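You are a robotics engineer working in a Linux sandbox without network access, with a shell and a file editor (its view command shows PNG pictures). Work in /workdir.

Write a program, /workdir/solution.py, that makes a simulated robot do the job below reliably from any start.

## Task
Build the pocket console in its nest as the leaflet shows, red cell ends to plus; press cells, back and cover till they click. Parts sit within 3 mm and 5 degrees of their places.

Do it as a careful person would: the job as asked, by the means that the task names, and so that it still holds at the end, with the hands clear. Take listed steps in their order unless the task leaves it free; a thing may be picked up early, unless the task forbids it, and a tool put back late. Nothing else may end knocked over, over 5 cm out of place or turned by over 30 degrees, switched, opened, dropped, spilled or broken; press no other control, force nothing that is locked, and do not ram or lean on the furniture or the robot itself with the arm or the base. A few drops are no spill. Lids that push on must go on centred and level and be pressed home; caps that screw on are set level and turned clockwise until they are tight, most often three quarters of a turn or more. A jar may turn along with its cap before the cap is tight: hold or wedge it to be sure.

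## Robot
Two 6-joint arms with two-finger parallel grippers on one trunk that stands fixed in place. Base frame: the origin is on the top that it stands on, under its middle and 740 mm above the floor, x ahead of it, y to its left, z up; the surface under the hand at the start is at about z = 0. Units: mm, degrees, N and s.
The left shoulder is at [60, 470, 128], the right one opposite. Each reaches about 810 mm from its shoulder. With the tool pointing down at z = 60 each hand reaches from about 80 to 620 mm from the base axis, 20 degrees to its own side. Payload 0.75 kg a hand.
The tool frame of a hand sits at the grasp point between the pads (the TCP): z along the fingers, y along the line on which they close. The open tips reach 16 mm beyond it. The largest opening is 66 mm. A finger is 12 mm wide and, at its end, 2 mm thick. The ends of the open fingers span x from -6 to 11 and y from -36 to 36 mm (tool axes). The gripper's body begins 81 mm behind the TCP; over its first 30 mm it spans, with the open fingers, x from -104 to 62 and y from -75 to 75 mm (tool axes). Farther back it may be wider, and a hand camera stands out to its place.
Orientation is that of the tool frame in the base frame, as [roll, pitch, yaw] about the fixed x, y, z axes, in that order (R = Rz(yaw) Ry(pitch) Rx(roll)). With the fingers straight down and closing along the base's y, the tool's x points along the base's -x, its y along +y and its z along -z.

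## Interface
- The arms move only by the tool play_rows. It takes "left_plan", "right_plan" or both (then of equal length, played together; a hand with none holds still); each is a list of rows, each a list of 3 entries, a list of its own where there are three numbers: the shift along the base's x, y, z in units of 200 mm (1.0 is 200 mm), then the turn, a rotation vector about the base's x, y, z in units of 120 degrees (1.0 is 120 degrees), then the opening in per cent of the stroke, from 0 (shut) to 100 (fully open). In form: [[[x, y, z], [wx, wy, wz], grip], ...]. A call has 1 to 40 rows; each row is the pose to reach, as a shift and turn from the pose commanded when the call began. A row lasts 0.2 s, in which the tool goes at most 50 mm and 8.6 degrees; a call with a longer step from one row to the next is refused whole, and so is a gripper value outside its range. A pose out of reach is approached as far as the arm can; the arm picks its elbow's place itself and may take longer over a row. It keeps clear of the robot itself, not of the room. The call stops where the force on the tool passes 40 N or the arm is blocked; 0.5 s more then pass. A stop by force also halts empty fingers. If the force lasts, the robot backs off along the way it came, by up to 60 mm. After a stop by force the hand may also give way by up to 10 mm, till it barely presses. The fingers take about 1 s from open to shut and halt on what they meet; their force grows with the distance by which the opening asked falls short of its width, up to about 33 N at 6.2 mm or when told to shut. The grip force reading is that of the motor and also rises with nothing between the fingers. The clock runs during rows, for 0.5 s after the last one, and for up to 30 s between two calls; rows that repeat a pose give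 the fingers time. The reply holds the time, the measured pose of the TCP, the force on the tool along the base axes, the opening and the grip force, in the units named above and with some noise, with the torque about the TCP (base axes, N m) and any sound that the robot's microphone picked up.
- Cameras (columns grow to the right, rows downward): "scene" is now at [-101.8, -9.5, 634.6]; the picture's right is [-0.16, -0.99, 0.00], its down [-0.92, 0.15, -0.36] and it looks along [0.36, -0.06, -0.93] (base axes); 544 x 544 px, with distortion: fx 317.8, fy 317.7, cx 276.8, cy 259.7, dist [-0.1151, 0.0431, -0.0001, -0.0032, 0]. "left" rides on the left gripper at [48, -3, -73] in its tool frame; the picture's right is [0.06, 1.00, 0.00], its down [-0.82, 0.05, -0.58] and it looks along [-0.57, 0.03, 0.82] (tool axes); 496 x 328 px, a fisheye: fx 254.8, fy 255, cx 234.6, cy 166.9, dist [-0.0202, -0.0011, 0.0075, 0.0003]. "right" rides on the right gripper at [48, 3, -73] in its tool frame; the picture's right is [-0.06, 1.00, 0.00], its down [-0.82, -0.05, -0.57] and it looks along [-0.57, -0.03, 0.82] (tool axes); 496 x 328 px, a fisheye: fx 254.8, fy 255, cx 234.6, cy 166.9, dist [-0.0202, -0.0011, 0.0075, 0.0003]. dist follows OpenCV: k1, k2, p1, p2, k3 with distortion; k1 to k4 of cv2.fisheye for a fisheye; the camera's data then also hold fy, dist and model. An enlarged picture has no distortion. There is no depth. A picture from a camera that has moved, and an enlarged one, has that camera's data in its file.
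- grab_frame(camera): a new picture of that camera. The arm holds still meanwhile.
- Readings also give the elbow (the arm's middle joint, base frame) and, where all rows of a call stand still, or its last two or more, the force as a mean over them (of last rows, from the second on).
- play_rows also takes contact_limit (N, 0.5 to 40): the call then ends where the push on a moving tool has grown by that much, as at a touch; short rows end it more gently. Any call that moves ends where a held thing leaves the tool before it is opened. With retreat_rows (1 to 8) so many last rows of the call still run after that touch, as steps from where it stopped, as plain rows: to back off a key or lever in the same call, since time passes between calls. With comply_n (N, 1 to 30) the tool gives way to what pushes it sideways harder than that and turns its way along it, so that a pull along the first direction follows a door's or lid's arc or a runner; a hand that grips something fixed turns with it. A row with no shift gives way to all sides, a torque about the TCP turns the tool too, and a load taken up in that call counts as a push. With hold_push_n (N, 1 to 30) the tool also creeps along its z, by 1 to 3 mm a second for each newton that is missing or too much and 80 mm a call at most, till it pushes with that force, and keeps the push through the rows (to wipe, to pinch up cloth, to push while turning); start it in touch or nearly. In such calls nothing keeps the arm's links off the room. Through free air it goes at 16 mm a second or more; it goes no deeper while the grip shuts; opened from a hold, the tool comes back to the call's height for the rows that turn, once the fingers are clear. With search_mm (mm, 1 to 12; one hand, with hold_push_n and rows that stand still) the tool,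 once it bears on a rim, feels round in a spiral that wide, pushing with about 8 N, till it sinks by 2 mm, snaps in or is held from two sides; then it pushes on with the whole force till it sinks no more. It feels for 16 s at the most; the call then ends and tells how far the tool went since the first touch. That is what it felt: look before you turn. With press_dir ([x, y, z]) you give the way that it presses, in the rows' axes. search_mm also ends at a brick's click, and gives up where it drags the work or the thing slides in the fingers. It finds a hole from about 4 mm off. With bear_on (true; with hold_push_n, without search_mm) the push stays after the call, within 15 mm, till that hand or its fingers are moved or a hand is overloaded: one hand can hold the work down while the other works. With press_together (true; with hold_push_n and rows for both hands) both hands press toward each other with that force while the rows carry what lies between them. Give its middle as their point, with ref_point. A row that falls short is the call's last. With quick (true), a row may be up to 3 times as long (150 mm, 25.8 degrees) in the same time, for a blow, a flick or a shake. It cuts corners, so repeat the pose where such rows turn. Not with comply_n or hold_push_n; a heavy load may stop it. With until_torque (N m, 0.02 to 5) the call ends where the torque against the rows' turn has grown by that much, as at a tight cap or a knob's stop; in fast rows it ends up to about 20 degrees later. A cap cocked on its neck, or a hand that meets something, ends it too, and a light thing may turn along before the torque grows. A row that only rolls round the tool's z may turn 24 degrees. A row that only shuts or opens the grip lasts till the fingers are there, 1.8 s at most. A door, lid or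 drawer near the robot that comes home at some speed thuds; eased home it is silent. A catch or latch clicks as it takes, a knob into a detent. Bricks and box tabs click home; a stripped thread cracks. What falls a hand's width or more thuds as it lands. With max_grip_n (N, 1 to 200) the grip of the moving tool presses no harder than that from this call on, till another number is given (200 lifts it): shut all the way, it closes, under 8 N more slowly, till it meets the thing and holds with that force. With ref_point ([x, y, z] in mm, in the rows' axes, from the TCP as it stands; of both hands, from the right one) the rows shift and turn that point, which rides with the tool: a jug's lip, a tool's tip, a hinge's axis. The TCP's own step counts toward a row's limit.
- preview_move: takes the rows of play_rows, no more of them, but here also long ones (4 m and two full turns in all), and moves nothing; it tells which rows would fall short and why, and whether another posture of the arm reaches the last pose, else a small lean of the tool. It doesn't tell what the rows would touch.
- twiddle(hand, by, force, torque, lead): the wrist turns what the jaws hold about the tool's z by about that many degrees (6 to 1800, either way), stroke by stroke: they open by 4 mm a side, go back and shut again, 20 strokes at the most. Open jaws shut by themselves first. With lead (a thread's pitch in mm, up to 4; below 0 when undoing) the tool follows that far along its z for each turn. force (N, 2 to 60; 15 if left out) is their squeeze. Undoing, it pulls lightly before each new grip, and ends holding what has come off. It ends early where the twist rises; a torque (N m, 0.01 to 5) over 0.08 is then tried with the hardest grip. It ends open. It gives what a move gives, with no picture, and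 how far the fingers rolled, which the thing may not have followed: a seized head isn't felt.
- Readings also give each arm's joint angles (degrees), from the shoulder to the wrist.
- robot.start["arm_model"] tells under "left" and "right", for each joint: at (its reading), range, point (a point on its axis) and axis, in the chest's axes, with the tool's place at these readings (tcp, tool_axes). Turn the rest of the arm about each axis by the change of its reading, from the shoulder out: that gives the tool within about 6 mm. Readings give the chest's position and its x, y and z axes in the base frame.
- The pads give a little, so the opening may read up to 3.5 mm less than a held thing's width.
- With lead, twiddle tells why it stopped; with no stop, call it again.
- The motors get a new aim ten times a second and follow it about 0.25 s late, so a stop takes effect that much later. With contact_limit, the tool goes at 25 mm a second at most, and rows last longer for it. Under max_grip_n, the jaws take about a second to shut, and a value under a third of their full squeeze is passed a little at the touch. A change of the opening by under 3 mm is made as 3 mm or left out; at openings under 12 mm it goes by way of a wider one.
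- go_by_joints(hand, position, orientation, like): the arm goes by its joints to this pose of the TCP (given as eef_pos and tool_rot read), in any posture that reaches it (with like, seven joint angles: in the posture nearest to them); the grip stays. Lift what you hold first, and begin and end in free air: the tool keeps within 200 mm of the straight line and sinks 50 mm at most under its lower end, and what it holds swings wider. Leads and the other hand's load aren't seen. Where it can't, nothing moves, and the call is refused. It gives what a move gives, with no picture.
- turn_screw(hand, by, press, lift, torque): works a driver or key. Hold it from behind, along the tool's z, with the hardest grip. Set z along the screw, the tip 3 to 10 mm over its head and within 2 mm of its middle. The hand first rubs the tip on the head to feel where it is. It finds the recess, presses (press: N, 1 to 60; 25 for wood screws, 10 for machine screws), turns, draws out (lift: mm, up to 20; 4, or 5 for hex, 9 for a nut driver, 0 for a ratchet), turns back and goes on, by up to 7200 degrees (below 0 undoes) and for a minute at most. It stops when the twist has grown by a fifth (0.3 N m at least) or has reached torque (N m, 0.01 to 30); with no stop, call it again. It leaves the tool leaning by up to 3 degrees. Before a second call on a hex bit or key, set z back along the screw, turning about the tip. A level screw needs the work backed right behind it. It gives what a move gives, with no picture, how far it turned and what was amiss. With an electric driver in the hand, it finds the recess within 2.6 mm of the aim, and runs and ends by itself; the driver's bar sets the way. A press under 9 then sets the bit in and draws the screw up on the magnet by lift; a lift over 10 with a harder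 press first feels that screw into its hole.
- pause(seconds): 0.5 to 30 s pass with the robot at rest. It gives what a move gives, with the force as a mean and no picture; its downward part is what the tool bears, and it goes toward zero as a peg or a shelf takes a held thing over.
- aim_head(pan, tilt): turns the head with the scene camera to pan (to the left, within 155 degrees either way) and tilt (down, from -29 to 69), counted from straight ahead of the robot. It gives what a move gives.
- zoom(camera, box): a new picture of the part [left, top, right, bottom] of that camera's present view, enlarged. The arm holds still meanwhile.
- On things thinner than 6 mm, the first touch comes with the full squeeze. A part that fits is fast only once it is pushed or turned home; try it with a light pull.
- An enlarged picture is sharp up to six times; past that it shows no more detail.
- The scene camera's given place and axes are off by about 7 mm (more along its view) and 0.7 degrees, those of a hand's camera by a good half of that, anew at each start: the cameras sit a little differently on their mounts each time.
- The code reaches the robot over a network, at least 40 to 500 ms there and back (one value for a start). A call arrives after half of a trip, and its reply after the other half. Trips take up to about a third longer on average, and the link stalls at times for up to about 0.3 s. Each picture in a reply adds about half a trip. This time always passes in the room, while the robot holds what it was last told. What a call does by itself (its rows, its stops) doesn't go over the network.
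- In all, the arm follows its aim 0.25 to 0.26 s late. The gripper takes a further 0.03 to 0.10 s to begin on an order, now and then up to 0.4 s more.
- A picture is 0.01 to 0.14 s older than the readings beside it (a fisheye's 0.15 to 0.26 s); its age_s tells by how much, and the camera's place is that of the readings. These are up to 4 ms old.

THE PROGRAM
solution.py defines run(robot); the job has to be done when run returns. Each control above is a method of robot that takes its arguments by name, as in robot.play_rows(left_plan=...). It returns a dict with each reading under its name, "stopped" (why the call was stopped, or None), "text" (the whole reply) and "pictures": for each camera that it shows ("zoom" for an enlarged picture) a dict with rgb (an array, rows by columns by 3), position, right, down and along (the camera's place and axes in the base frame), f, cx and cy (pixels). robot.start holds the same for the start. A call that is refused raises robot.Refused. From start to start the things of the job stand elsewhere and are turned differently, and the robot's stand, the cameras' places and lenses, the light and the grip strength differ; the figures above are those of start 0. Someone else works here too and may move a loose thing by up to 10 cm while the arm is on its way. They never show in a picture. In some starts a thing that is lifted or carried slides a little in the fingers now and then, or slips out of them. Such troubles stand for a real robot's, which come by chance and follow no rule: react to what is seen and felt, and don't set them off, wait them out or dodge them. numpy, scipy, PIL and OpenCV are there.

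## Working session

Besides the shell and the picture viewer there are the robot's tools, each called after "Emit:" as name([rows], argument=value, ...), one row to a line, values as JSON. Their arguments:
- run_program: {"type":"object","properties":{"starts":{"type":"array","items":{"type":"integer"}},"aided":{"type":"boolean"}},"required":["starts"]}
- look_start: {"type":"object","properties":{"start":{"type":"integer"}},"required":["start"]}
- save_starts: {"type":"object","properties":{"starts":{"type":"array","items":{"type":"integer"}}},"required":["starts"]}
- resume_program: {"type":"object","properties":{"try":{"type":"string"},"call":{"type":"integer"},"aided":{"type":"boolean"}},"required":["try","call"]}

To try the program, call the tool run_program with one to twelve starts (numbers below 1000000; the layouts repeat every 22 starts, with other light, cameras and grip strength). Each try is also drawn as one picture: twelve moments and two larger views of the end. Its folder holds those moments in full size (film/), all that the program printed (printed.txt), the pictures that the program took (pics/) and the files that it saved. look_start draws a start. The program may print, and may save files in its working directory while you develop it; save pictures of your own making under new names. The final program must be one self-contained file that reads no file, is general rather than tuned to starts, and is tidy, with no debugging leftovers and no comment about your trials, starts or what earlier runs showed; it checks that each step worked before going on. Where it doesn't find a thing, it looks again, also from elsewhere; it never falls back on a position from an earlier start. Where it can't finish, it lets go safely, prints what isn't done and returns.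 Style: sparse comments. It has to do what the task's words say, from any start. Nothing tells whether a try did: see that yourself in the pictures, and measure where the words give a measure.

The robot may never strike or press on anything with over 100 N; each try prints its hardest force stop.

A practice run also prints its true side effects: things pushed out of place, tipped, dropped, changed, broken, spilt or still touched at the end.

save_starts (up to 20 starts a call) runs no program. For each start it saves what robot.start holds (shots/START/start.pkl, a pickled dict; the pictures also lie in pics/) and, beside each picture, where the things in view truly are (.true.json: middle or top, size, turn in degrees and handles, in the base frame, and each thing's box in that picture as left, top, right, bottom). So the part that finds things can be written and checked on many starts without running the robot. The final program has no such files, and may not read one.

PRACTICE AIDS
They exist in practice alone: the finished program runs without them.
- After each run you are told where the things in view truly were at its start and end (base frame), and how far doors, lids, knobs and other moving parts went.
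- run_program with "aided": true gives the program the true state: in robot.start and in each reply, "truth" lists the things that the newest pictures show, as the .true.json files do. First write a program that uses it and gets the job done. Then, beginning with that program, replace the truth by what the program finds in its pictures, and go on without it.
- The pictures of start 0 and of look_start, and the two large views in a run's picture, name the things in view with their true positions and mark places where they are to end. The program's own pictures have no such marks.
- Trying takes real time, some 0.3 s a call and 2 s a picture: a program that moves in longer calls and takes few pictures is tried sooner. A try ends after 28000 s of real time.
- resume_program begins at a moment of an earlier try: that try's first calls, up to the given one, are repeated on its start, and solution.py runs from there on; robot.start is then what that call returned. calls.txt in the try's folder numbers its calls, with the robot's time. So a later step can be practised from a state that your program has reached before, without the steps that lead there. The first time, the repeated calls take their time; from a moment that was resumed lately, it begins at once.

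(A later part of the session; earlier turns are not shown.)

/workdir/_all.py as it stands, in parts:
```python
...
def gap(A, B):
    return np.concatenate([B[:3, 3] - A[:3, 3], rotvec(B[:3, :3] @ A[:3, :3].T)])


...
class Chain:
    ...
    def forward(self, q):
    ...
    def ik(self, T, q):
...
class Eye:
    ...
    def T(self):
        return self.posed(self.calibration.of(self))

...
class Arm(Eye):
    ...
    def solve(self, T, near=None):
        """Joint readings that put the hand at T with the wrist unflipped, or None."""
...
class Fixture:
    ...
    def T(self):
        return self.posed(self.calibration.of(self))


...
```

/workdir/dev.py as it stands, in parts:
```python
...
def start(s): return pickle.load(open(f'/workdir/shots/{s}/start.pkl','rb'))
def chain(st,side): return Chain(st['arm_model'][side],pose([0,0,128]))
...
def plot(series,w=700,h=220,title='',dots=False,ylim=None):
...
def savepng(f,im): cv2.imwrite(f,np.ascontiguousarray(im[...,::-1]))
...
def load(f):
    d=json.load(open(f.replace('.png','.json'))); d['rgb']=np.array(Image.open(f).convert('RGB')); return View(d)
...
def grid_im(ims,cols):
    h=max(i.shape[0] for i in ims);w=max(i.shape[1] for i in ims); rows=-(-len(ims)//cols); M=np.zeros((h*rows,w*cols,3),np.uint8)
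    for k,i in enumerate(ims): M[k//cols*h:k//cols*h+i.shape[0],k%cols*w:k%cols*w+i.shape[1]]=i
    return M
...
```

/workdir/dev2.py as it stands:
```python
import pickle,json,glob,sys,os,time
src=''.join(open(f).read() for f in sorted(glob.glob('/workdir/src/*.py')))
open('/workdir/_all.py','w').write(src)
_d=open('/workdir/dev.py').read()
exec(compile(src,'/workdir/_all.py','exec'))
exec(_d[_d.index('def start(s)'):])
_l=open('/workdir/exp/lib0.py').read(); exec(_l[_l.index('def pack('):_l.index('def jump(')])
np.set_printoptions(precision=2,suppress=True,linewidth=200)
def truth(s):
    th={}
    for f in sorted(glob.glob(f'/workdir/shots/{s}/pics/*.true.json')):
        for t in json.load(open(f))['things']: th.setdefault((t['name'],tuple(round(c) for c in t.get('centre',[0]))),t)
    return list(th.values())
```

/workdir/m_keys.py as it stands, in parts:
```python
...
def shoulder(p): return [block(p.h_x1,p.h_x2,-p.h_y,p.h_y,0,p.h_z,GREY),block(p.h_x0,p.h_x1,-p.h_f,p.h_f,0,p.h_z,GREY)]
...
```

```bash
cd /workdir; cat > t6.py <<'E'
from dev2 import *
np.set_printoptions(precision=2,suppress=True,linewidth=220,sign=' ',floatmode='fixed')
L=pickle.load(open('runs/014_start17/log.pkl','rb')); ch=chain(start(17),'right')
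for k,l in enumerate(L):
    if 'tag' not in l or (l['tag'][0] in 'xy' and k%2): continue
    o=l['out']; qr=np.array(o['right_joint angles'])[ch.live]; c=ch.ik(l['cmd']['right'],qr); q=ch.ik(l['tool']['right'],qr)
    print(l['tag'].ljust(6),(q+qr)/2-c, gap(l['cmd']['right'],l['tool']['right']))
E
python t6.py
```

```text
yaw.04 [-0.05  0.36  0.34  0.04 -0.04 -0.03] [-0.10 -1.60 -4.60 -0.60  0.20 -0.04]
yaw.04 [-0.05  0.37  0.36  0.04 -0.06  0.05] [-0.10 -1.60 -4.80 -0.60  0.20 -0.12]
yaw.04 [-0.07  0.43  0.30  0.09 -0.06  0.10] [-0.10 -1.60 -5.00 -0.60  0.30 -0.20]
yaw.04 [-0.04  0.47  0.24  0.07  0.02  0.21] [-0.40 -1.40 -5.00 -0.70  0.30 -0.28]
yaw.04 [-0.04  0.48  0.25  0.07 -0.00  0.29] [-0.40 -1.40 -5.20 -0.70  0.30 -0.36]
yaw.04 [-0.04  0.49  0.31  0.07 -0.02  0.37] [-0.40 -1.40 -5.40 -0.70  0.30 -0.44]
yaw.04 [-0.02  0.52  0.30  0.08  0.27  0.06] [-1.00 -2.60 -5.50 -1.00  0.39 -0.12]
yaw.04 [-0.02  0.54  0.24  0.08  0.30  0.15] [-1.00 -2.30 -5.30 -1.00  0.39 -0.20]
yaw.17 [-0.02  0.57  0.14  0.14  0.27 -0.04] [-0.90 -1.60 -5.30 -0.91  0.39 -0.01]
yaw.17 [-0.02  0.57  0.17  0.14  0.19  0.30] [-0.90 -1.70 -5.60 -0.91  0.38 -0.35]
yaw.17 [-0.04  0.60  0.21 -0.02  0.17  0.13] [-0.20 -1.60 -5.90 -0.91  0.28 -0.19]
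yaw.17 [-0.02  0.65  0.23  0.03  0.09  0.09] [-0.40 -1.60 -6.20 -0.91  0.27 -0.13]
yaw.17 [-0.04  0.63  0.27  0.08  0.08  0.00] [-0.60 -1.90 -6.30 -0.91  0.37 -0.07]
x.07   [-0.01  0.66  0.24  0.06  0.13  0.20] [-0.77 -1.90 -6.50 -1.01  0.36 -0.24]
x.07   [ 0.00  0.65  0.33  0.06  0.10  0.21] [-0.91 -2.00 -6.70 -1.01  0.36 -0.24]
x.07   [ 0.01  0.65  0.35  0.06  0.09  0.12] [-0.95 -2.00 -6.80 -1.02  0.36 -0.14]
x.07   [ 0.03  0.65  0.36  0.11  0.08  0.14] [-1.09 -2.00 -6.90 -1.02  0.36 -0.14]
x.07   [ 0.02  0.65  0.36  0.16  0.09  0.12] [-1.23 -2.00 -7.00 -1.02  0.46 -0.14]
x.07   [-0.02  0.64  0.40  0.16  0.06  0.13] [-1.27 -2.10 -7.20 -1.02  0.46 -0.14]
x.07   [-0.01  0.69  0.40  0.16  0.06  0.14] [-1.31 -2.10 -7.20 -1.02  0.46 -0.14]
x.07   [ 0.01  0.70  0.33  0.16  0.07  0.16] [-1.35 -1.90 -7.10 -1.02  0.46 -0.14]
pause  [-0.04  0.77  0.31 -0.04 -0.01 -0.21] [-0.10 -2.20 -8.00 -1.10  0.30  0.20]
j2     [-0.03  0.79  0.37 -0.08  0.26 -0.19] [-0.39 -3.20 -8.39 -1.41  0.31  0.21]
j2     [-0.01  0.86  0.34  0.01 -0.03 -0.13] [-0.50 -1.80 -8.50 -1.10  0.30  0.10]
j2     [-0.04  0.85  0.15  0.12  0.19 -0.17] [-0.49 -1.80 -7.39 -1.11  0.41  0.11]
j2     [-0.03  0.83  0.06 -0.02  0.18 -0.10] [-0.20 -1.30 -6.70 -1.00  0.30  0.10]
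j2     [-0.03  0.83  0.50 -0.01  0.06 -0.11] [-0.79 -3.10 -9.09 -1.31  0.41  0.11]
j2     [-0.03  0.84  0.66  0.07 -0.00 -0.11] [-1.10 -3.50 -9.80 -1.40  0.50  0.11]
j2     [-0.02  0.85  0.64  0.12  0.05 -0.16] [-1.29 -3.40 -9.89 -1.41  0.51  0.11]
j2     [-0.03  0.84  0.38  0.06 -0.04 -0.16] [-0.70 -2.10 -8.60 -1.10  0.40  0.10]
pause  [ 0.05  0.84  0.53  0.06 -0.19 -0.18] [-1.20 -2.10 -9.10 -1.10  0.40  0.20]
j4     [-0.00  0.83  0.53  0.15 -0.32 -0.19] [-1.20 -1.50 -9.00 -0.91  0.41  0.20]
j4     [-0.01  0.82  0.49 -0.00 -0.03 -0.18] [-1.10 -2.60 -8.80 -1.20  0.40  0.20]
j4     [-0.00  0.86  0.45  0.03 -0.18 -0.17] [-0.80 -1.60 -9.10 -1.01  0.31  0.20]
j4     [-0.00  0.86  0.37 -0.07  0.12 -0.21] [-0.70 -2.50 -8.90 -1.30  0.30  0.30]
j4     [-0.00  0.89  0.32 -0.04  0.07  0.03] [-0.70 -1.90 -8.70 -1.21  0.31  0.01]
j4     [-0.01  0.87  0.26  0.17  0.37 -0.06] [-1.60 -2.70 -8.30 -1.40  0.60  0.01]
j4     [-0.02  0.86  0.26 -0.05  0.10 -0.09] [-0.40 -2.10 -8.20 -1.21  0.31  0.11]
j4     [-0.03  0.86  0.21  0.07  0.38 -0.11] [-1.00 -2.80 -8.10 -1.40  0.50  0.11]
pause  [-0.06  0.95  0.20  0.08  0.24 -0.09] [-0.40 -2.20 -8.30 -1.30  0.50  0.01]
j5     [-0.04  0.95  0.24 -0.02 -0.12  0.19] [-0.00 -1.20 -8.60 -1.00  0.31 -0.20]
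j5     [-0.03  0.94  0.27  0.03 -0.13  0.15] [-0.20 -1.30 -8.70 -1.00  0.30 -0.20]
j5     [-0.02  0.95  0.26  0.02 -0.09 -0.14] [-0.30 -1.50 -8.80 -1.10  0.30  0.10]
j5     [-0.04  0.96  0.24  0.07 -0.01  0.13] [-0.30 -1.50 -8.70 -1.10  0.40 -0.20]
j5     [-0.04  0.95  0.23  0.07 -0.00 -0.17] [-0.30 -1.50 -8.60 -1.10  0.40  0.10]
j5     [-0.04  0.94  0.25  0.07  0.04  0.13] [-0.40 -1.60 -8.60 -1.10  0.40 -0.20]
j5     [-0.04  0.95  0.16  0.07  0.07 -0.17] [-0.40 -1.40 -8.40 -1.10  0.40  0.10]
j5     [-0.03  0.95  0.16  0.07  0.07  0.14] [-0.50 -1.40 -8.40 -1.10  0.40 -0.20]
pause  [-0.02  0.96  0.22  0.05  0.10  0.15] [-0.60 -1.70 -8.60 -1.20  0.40 -0.20]
j0     [ 0.07  0.96  0.23 -0.15  0.06  0.12] [-0.49 -1.57 -8.70 -1.20  0.19  0.00]
j0     [-0.03  0.97  0.25  0.07 -0.03  0.09] [-0.50 -1.40 -9.00 -1.10  0.40 -0.10]
j0     [-0.13  0.99  0.14  0.05  0.10  0.04] [ 0.41 -1.67 -8.80 -1.20  0.40 -0.20]
j0     [ 0.04  0.96  0.22  0.07 -0.05  0.11] [-0.90 -1.40 -9.10 -1.10  0.40 -0.10]
j0     [-0.06  1.00  0.11  0.08  0.23 -0.09] [-0.29 -1.77 -8.70 -1.30  0.49  0.01]
j0     [ 0.18  1.00  0.15 -0.03 -0.08  0.21] [-1.70 -0.60 -9.00 -1.10  0.30  0.00]
j0     [-0.15  1.00  0.16  0.06 -0.08 -0.18] [ 0.71 -1.47 -9.10 -1.10  0.39  0.00]
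j0     [-0.13  1.02  0.21  0.16  0.02 -0.18] [ 0.00 -1.70 -9.10 -1.10  0.50  0.00]
pause  [-0.13  1.05  0.08  0.15  0.16 -0.17] [ 0.00 -1.60 -8.90 -1.20  0.50  0.01]
j1     [-0.11  1.23  0.06  0.03  0.19  0.02] [  0.14  -1.78 -10.00  -1.41   0.42  -0.09]
j1     [-0.02  1.47  0.10 -0.08 -0.15  0.22] [  0.20  -0.90 -12.50  -1.40   0.30  -0.20]
j1     [-0.02  1.15  0.19  0.04  0.04 -0.14] [ -0.56  -1.68 -10.30  -1.31   0.41   0.11]
j1     [-0.02  1.44  0.26  0.04 -0.02 -0.05] [ -0.60  -1.90 -12.70  -1.60   0.50   0.01]
j1     [-0.03  1.14  0.27 -0.01 -0.03 -0.11] [ -0.36  -1.88 -10.40  -1.31   0.41   0.11]
j1     [-0.02  1.44  0.35 -0.05 -0.22 -0.09] [ -0.30  -1.70 -13.10  -1.50   0.40   0.11]
j1     [-0.03  1.17  0.41 -0.02 -0.09 -0.01] [ -0.36  -2.18 -11.20  -1.41   0.41   0.01]
j1     [-0.04  1.44  0.44 -0.01 -0.20  0.04] [ -0.40  -2.20 -13.50  -1.60   0.50  -0.09]
```

```bash
cd /workdir; cat > t6.py <<'E'
from dev2 import *
np.set_printoptions(precision=2,suppress=True,linewidth=220,sign=' ',floatmode='fixed')
def data(run,side):
    L=pickle.load(open(f'runs/{run}/log.pkl','rb')); ch=chain(start(int(run.split('start')[1])),side); O=[]
    for k,l in enumerate(L):
        o=l['out']
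        if side+'_eef_pos' not in o or k<4: continue
        qr=np.array(o[side+'_joint angles'])[ch.live]; c=ch.ik(l['cmd'][side],qr); q=(ch.ik(l['tool'][side],qr)+qr)/2
        J=ch.forward(q)[1]; tau=np.degrees(J[:3]).T@np.array(o[side+'_ft_force'])/1000+J[3:].T@np.array(o[side+'_ft_torque'])
        O.append(dict(tag=l.get('tag'),c=c,q=q,tau=tau,J=J,o=o,name=l['name']))
    return O
if __name__=='__main__':
    O=data('014_start17','right')
    for k,o in enumerate(O):
        if o['tag'] in('yaw.04','j2','j4','pause'): print(o['tag'].ljust(6),o['q']-o['c'],o['tau'])
    ims=[]
    for run in ('008_start0','014_start17'):
        O=data(run,'right'); E=np.array([o['q']-o['c'] for o in O]); T=np.array([o['tau'] for o in O])
        ims+=[plot([(E[:,j],T[:,j])],500,200,f'{run} j{j}',dots=True) for j in range(6)]
    savepng('v/a.png',grid_im(ims,3))
    print([o['o']['text'] for o in O if o['name']=='pause'][0][:900])
E
rm -f v/a.png; python t6.py
```

```text
yaw.04 [-0.05  0.36  0.34  0.04 -0.04 -0.03] [ 0.05 -0.77  0.22 -0.04  0.59 -0.01]
yaw.04 [-0.05  0.37  0.35  0.04 -0.05  0.01] [-0.76 -0.30  0.96 -0.39  0.89 -0.01]
yaw.04 [-0.05  0.37  0.36  0.04 -0.06  0.05] [-0.04 -0.29  1.02 -0.08  0.91  0.00]
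yaw.04 [-0.05  0.42  0.31  0.04 -0.07  0.09] [-0.12  0.12  1.06 -0.12  0.72 -0.01]
yaw.04 [-0.07  0.43  0.30  0.09 -0.06  0.10] [-0.58 -0.64  0.75 -0.24  0.88  0.04]
yaw.04 [-0.07  0.43  0.30  0.09 -0.06  0.14] [-0.19 -0.26  0.93 -0.10  0.82  0.01]
yaw.04 [-0.04  0.47  0.24  0.07  0.02  0.21] [-0.24 -0.13  1.08 -0.19  0.86 -0.02]
yaw.04 [-0.04  0.48  0.24  0.07  0.01  0.25] [-0.09 -0.57  0.63 -0.09  0.72  0.01]
yaw.04 [-0.04  0.48  0.25  0.07 -0.00  0.29] [-0.03 -0.59  0.28 -0.04  0.58  0.01]
yaw.04 [-0.04  0.48  0.25  0.07 -0.01  0.33] [-0.22 -0.62  0.19 -0.17  0.52 -0.01]
yaw.04 [-0.04  0.49  0.31  0.07 -0.02  0.37] [ 0.10 -0.84  0.21  0.00  0.66  0.03]
yaw.04 [-0.04  0.49  0.31  0.07 -0.03  0.41] [ 0.33 -0.55  0.62  0.12  0.82  0.01]
yaw.04 [-0.02  0.52  0.30  0.08  0.27  0.06] [-0.22  1.17  4.21 -0.18  2.39  0.00]
yaw.04 [-0.02  0.53  0.26  0.08  0.29  0.11] [ 0.27  1.15  4.03  0.03  2.27 -0.02]
yaw.04 [-0.02  0.54  0.24  0.08  0.30  0.15] [-0.18  0.76  3.49 -0.13  2.09  0.02]
yaw.04 [-0.02  0.55  0.17  0.08  0.31  0.18] [ 0.24  0.83  3.38  0.03  1.94  0.00]
pause  [-0.04  0.77  0.31 -0.04 -0.01 -0.21] [ 0.12 -0.37 -0.15  0.11  0.12 -0.00]
j2     [-0.03  0.79  0.37 -0.08  0.26 -0.19] [ 0.52  0.71  2.08  0.12  1.13 -0.01]
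j2     [-0.01  0.86  0.34  0.01 -0.03 -0.13] [ 0.51  0.45  1.10  0.12  0.40 -0.04]
j2     [-0.04  0.85  0.15  0.12  0.19 -0.17] [-0.23  0.68  1.59 -0.19  0.77 -0.01]
j2     [-0.03  0.83  0.06 -0.02  0.18 -0.10] [-0.05 -1.18 -1.88  0.06 -0.62 -0.01]
j2     [-0.03  0.83  0.50 -0.01  0.06 -0.11] [-0.03  0.39  1.29 -0.09  0.54  0.00]
j2     [-0.03  0.84  0.66  0.07 -0.00 -0.11] [-0.04  0.96  2.60 -0.13  1.39 -0.01]
j2     [-0.02  0.85  0.64  0.12  0.05 -0.16] [ 0.14  1.76  3.83 -0.03  1.83 -0.01]
j2     [-0.03  0.84  0.38  0.06 -0.04 -0.16] [ 0.06 -1.17 -2.31  0.09 -0.96 -0.00]
pause  [ 0.05  0.84  0.53  0.06 -0.19 -0.18] [-0.07 -0.26 -0.63  0.02 -0.23  0.01]
j4     [-0.00  0.83  0.53  0.15 -0.32 -0.19] [ 0.16 -0.00  1.15 -0.01  0.69  0.02]
j4     [-0.01  0.82  0.49 -0.00 -0.03 -0.18] [-0.38  0.58  1.56 -0.08  1.16  0.02]
j4     [-0.00  0.86  0.45  0.03 -0.18 -0.17] [ 0.09  0.82  1.84 -0.02  0.77  0.03]
j4     [-0.00  0.86  0.37 -0.07  0.12 -0.21] [ 0.05 -0.16  1.33  0.12  1.31 -0.00]
j4     [-0.00  0.89  0.32 -0.04  0.07  0.03] [-0.20  0.82  1.92 -0.20  0.82 -0.01]
j4     [-0.01  0.87  0.26  0.17  0.37 -0.06] [ 0.06  0.83  2.49 -0.07  1.66  0.03]
j4     [-0.02  0.86  0.26 -0.05  0.10 -0.09] [-0.19  0.39  1.62  0.02  0.83 -0.00]
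j4     [-0.03  0.86  0.21  0.07  0.38 -0.11] [ 0.20  0.71  2.55 -0.03  1.70 -0.01]
pause  [-0.06  0.95  0.20  0.08  0.24 -0.09] [ 0.28 -0.55 -0.22  0.02  0.26 -0.06]
pause  [-0.02  0.96  0.22  0.05  0.10  0.15] [ 0.39 -0.29 -0.17  0.11 -0.00 -0.01]
pause  [-0.13  1.05  0.08  0.15  0.16 -0.17] [-0.05 -0.20  0.38 -0.14  0.25 -0.05]
time: 70.2
left_eef_pos: [180.2, 251.8, 206.3]
left_tool_rot: [-179.6, 0.3, 179.9]
left_ft_force: [0.1, -1.4, -0.1]
left_mean force: [0.93, -1.35, -0.18]
left_ft_torque: [-0.02, 0.0, -0.01]
left_grip_width: 65.9
left_finger_force: 0.1
left_joint angles: [61.2, -20.9, 0.0, 115.4, -0.1, 85.1, 61.1]
left_elbow: [34.9, 515.0, 430.0]
right_eef_pos: [189.9, -32.2, 97.0]
right_tool_rot: [-178.9, -0.3, -179.8]
right_ft_force: [-0.3, -0.1, 1.0]
right_mean force: [0.5, -0.37, 1.18]
right_ft_torque: [-0.06, 0.08, 0.0]
right_grip_width: 65.9
right_finger_force: 0.0
right_joint angles: [73.5, 23.1, 0.0, 83.0, 0.0, 74.9, 73.3]
right_elbow: [108.9, -304.1, 379.9]
chest position: [0.0, 0.1, 128.0]
chest axes: [[1.0, 0.0, 0.0], [0.0, 1.0, 0.0], [0.0, 0.0, 1.0]]
head pan, tilt: [-7.6, 66.5]
```

View /workdir/v/a.png

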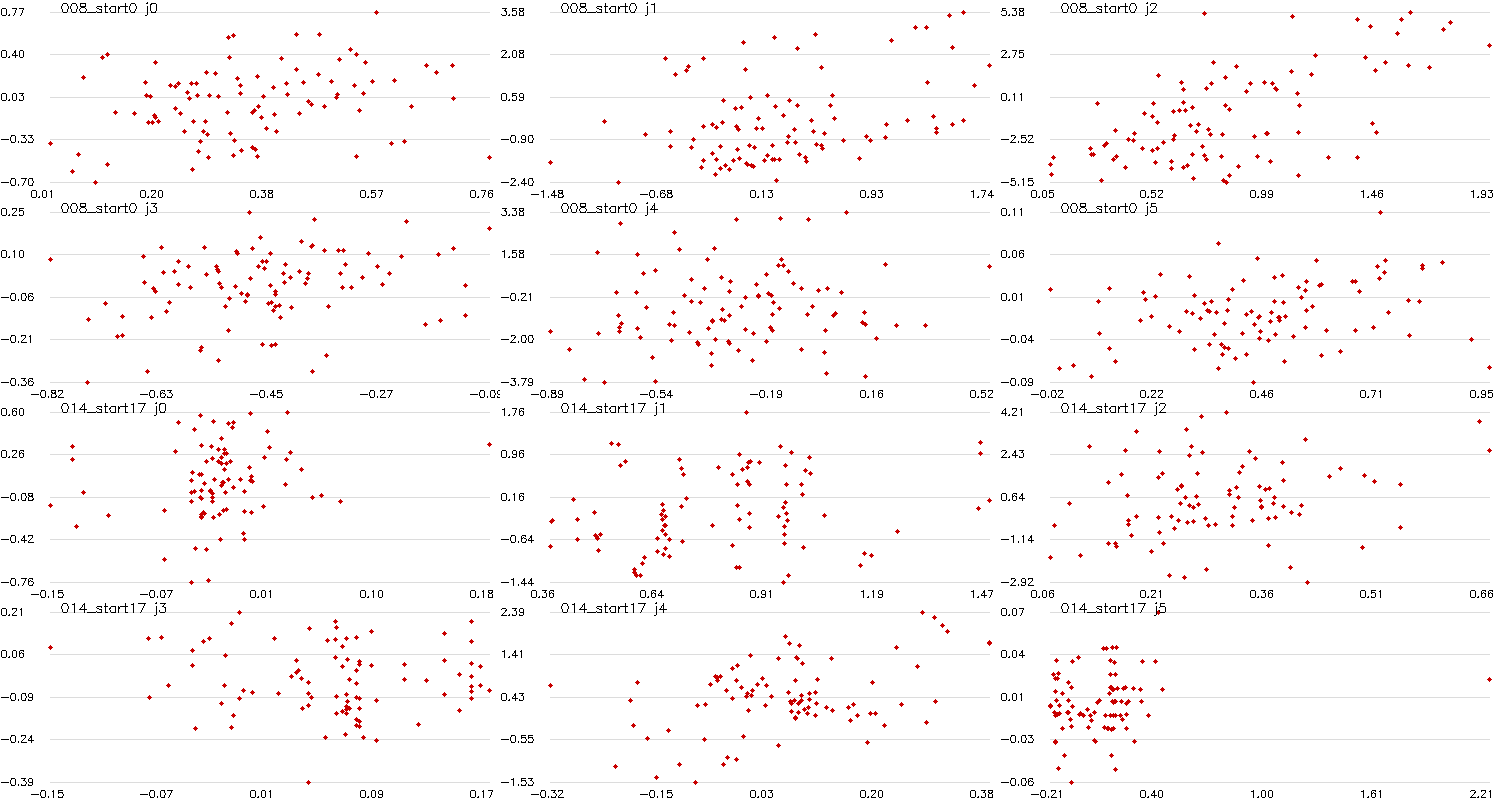

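```bash
cd /workdir; cat > t7.py <<'E'
from t6 import *
ims=[]
for run,side in (('008_start0','right'),('008_start6','right'),('014_start17','right'),('009_start0','right')):
    O=data(run,side); E=np.array([o['q']-o['c'] for o in O]); T=np.array([o['tau'] for o in O])
    for o in O:
        J=o['J'].copy(); J[:3]=np.degrees(J[:3])/1000; F=np.array(o['o'].get(side+'_mean force',o['o'][side+'_ft_force']))
        M=-np.linalg.solve(J[3:,3:].T,J[:3,3:].T@F); o['t2']=J.T@np.r_[F,M]
    T=np.array([o['t2'] for o in O])
    ims+=[plot([(E[:,j],T[:,j])],400,220,f'{run} j{j}',dots=True) for j in (1,2)]
    ims.append(plot([E[:,1]-T[:,1]/4.6,E[:,2]-T[:,2]/3.96,E[:,4]],800,220,'aim-cmd shoulder(red) elbow(blue) q5(green)'))
savepng('v/a.png',np.vstack([np.hstack(ims[3*i:3*i+3]) for i in range(4)]))
E
rm -f v/a.png; python t7.py
```

```text
(no output)
```

View /workdir/v/a.png

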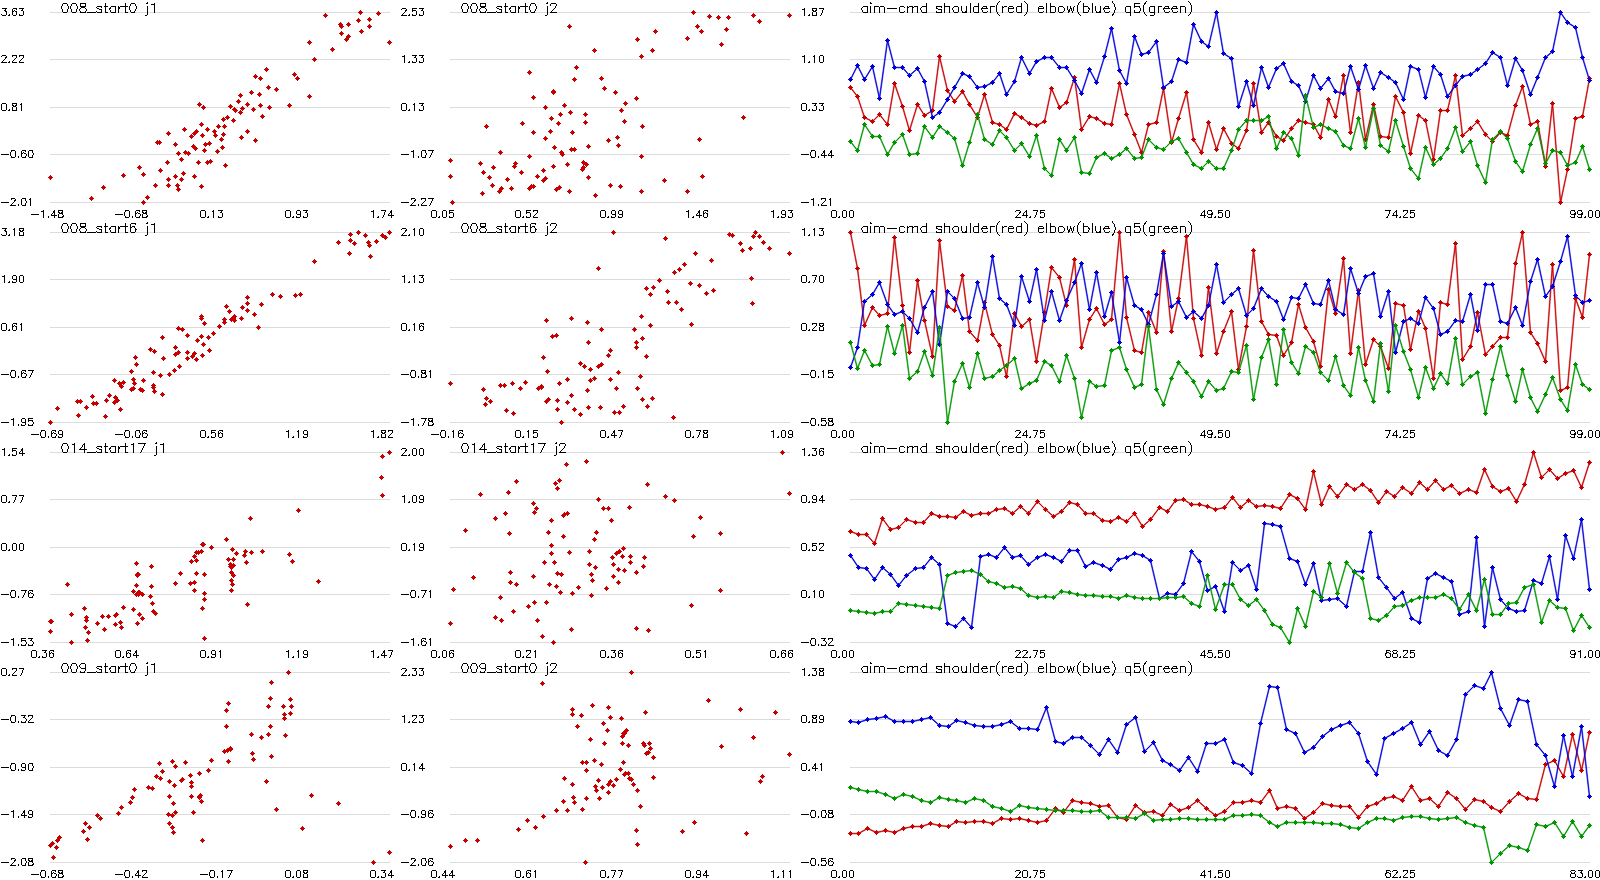

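```bash
cd /workdir && ls && wc -l src/*.py exp/*.py mock.py dev2.py
```

```text
_all.py
an1.py
an2.py
an3.py
ba.py
board.pkl
dev.py
dev2.py
exp
face.pkl
face3.pkl
fing.pkl
keys.pkl
kin.pkl
kin1.py
kin2.py
kin3.py
kp.pkl
loose.pkl
m_board.py
m_board2.py
m_face.py
m_face2.py
m_face3.py
m_fing.py
m_fing2.py
m_fing3.py
m_keys.py
m_keys2.py
m_keys3.py
m_loose.py
mock.py
mockrun
mont.py
pics
runs
shots
solution.py
src
start0
t1.py
t2.py
t3.py
t4.py
t5.py
t6.py
t7.py
v
   79 src/a_geom.py
   40 src/b_kin.py
   46 src/c_cam.py
  304 src/d_shape.py
   74 src/d_tint.py
  172 src/e_models.py
  278 src/f_arm.py
  233 src/g_bench.py
   15 exp/e1.py
   17 exp/e2.py
   17 exp/e3.py
   19 exp/e4.py
   32 exp/e5.py
   26 exp/e6.py
   21 exp/e7.py
   17 exp/e8.py
   58 exp/lib0.py
   46 exp/log.py
   97 mock.py
   13 dev2.py
 1604 total
```

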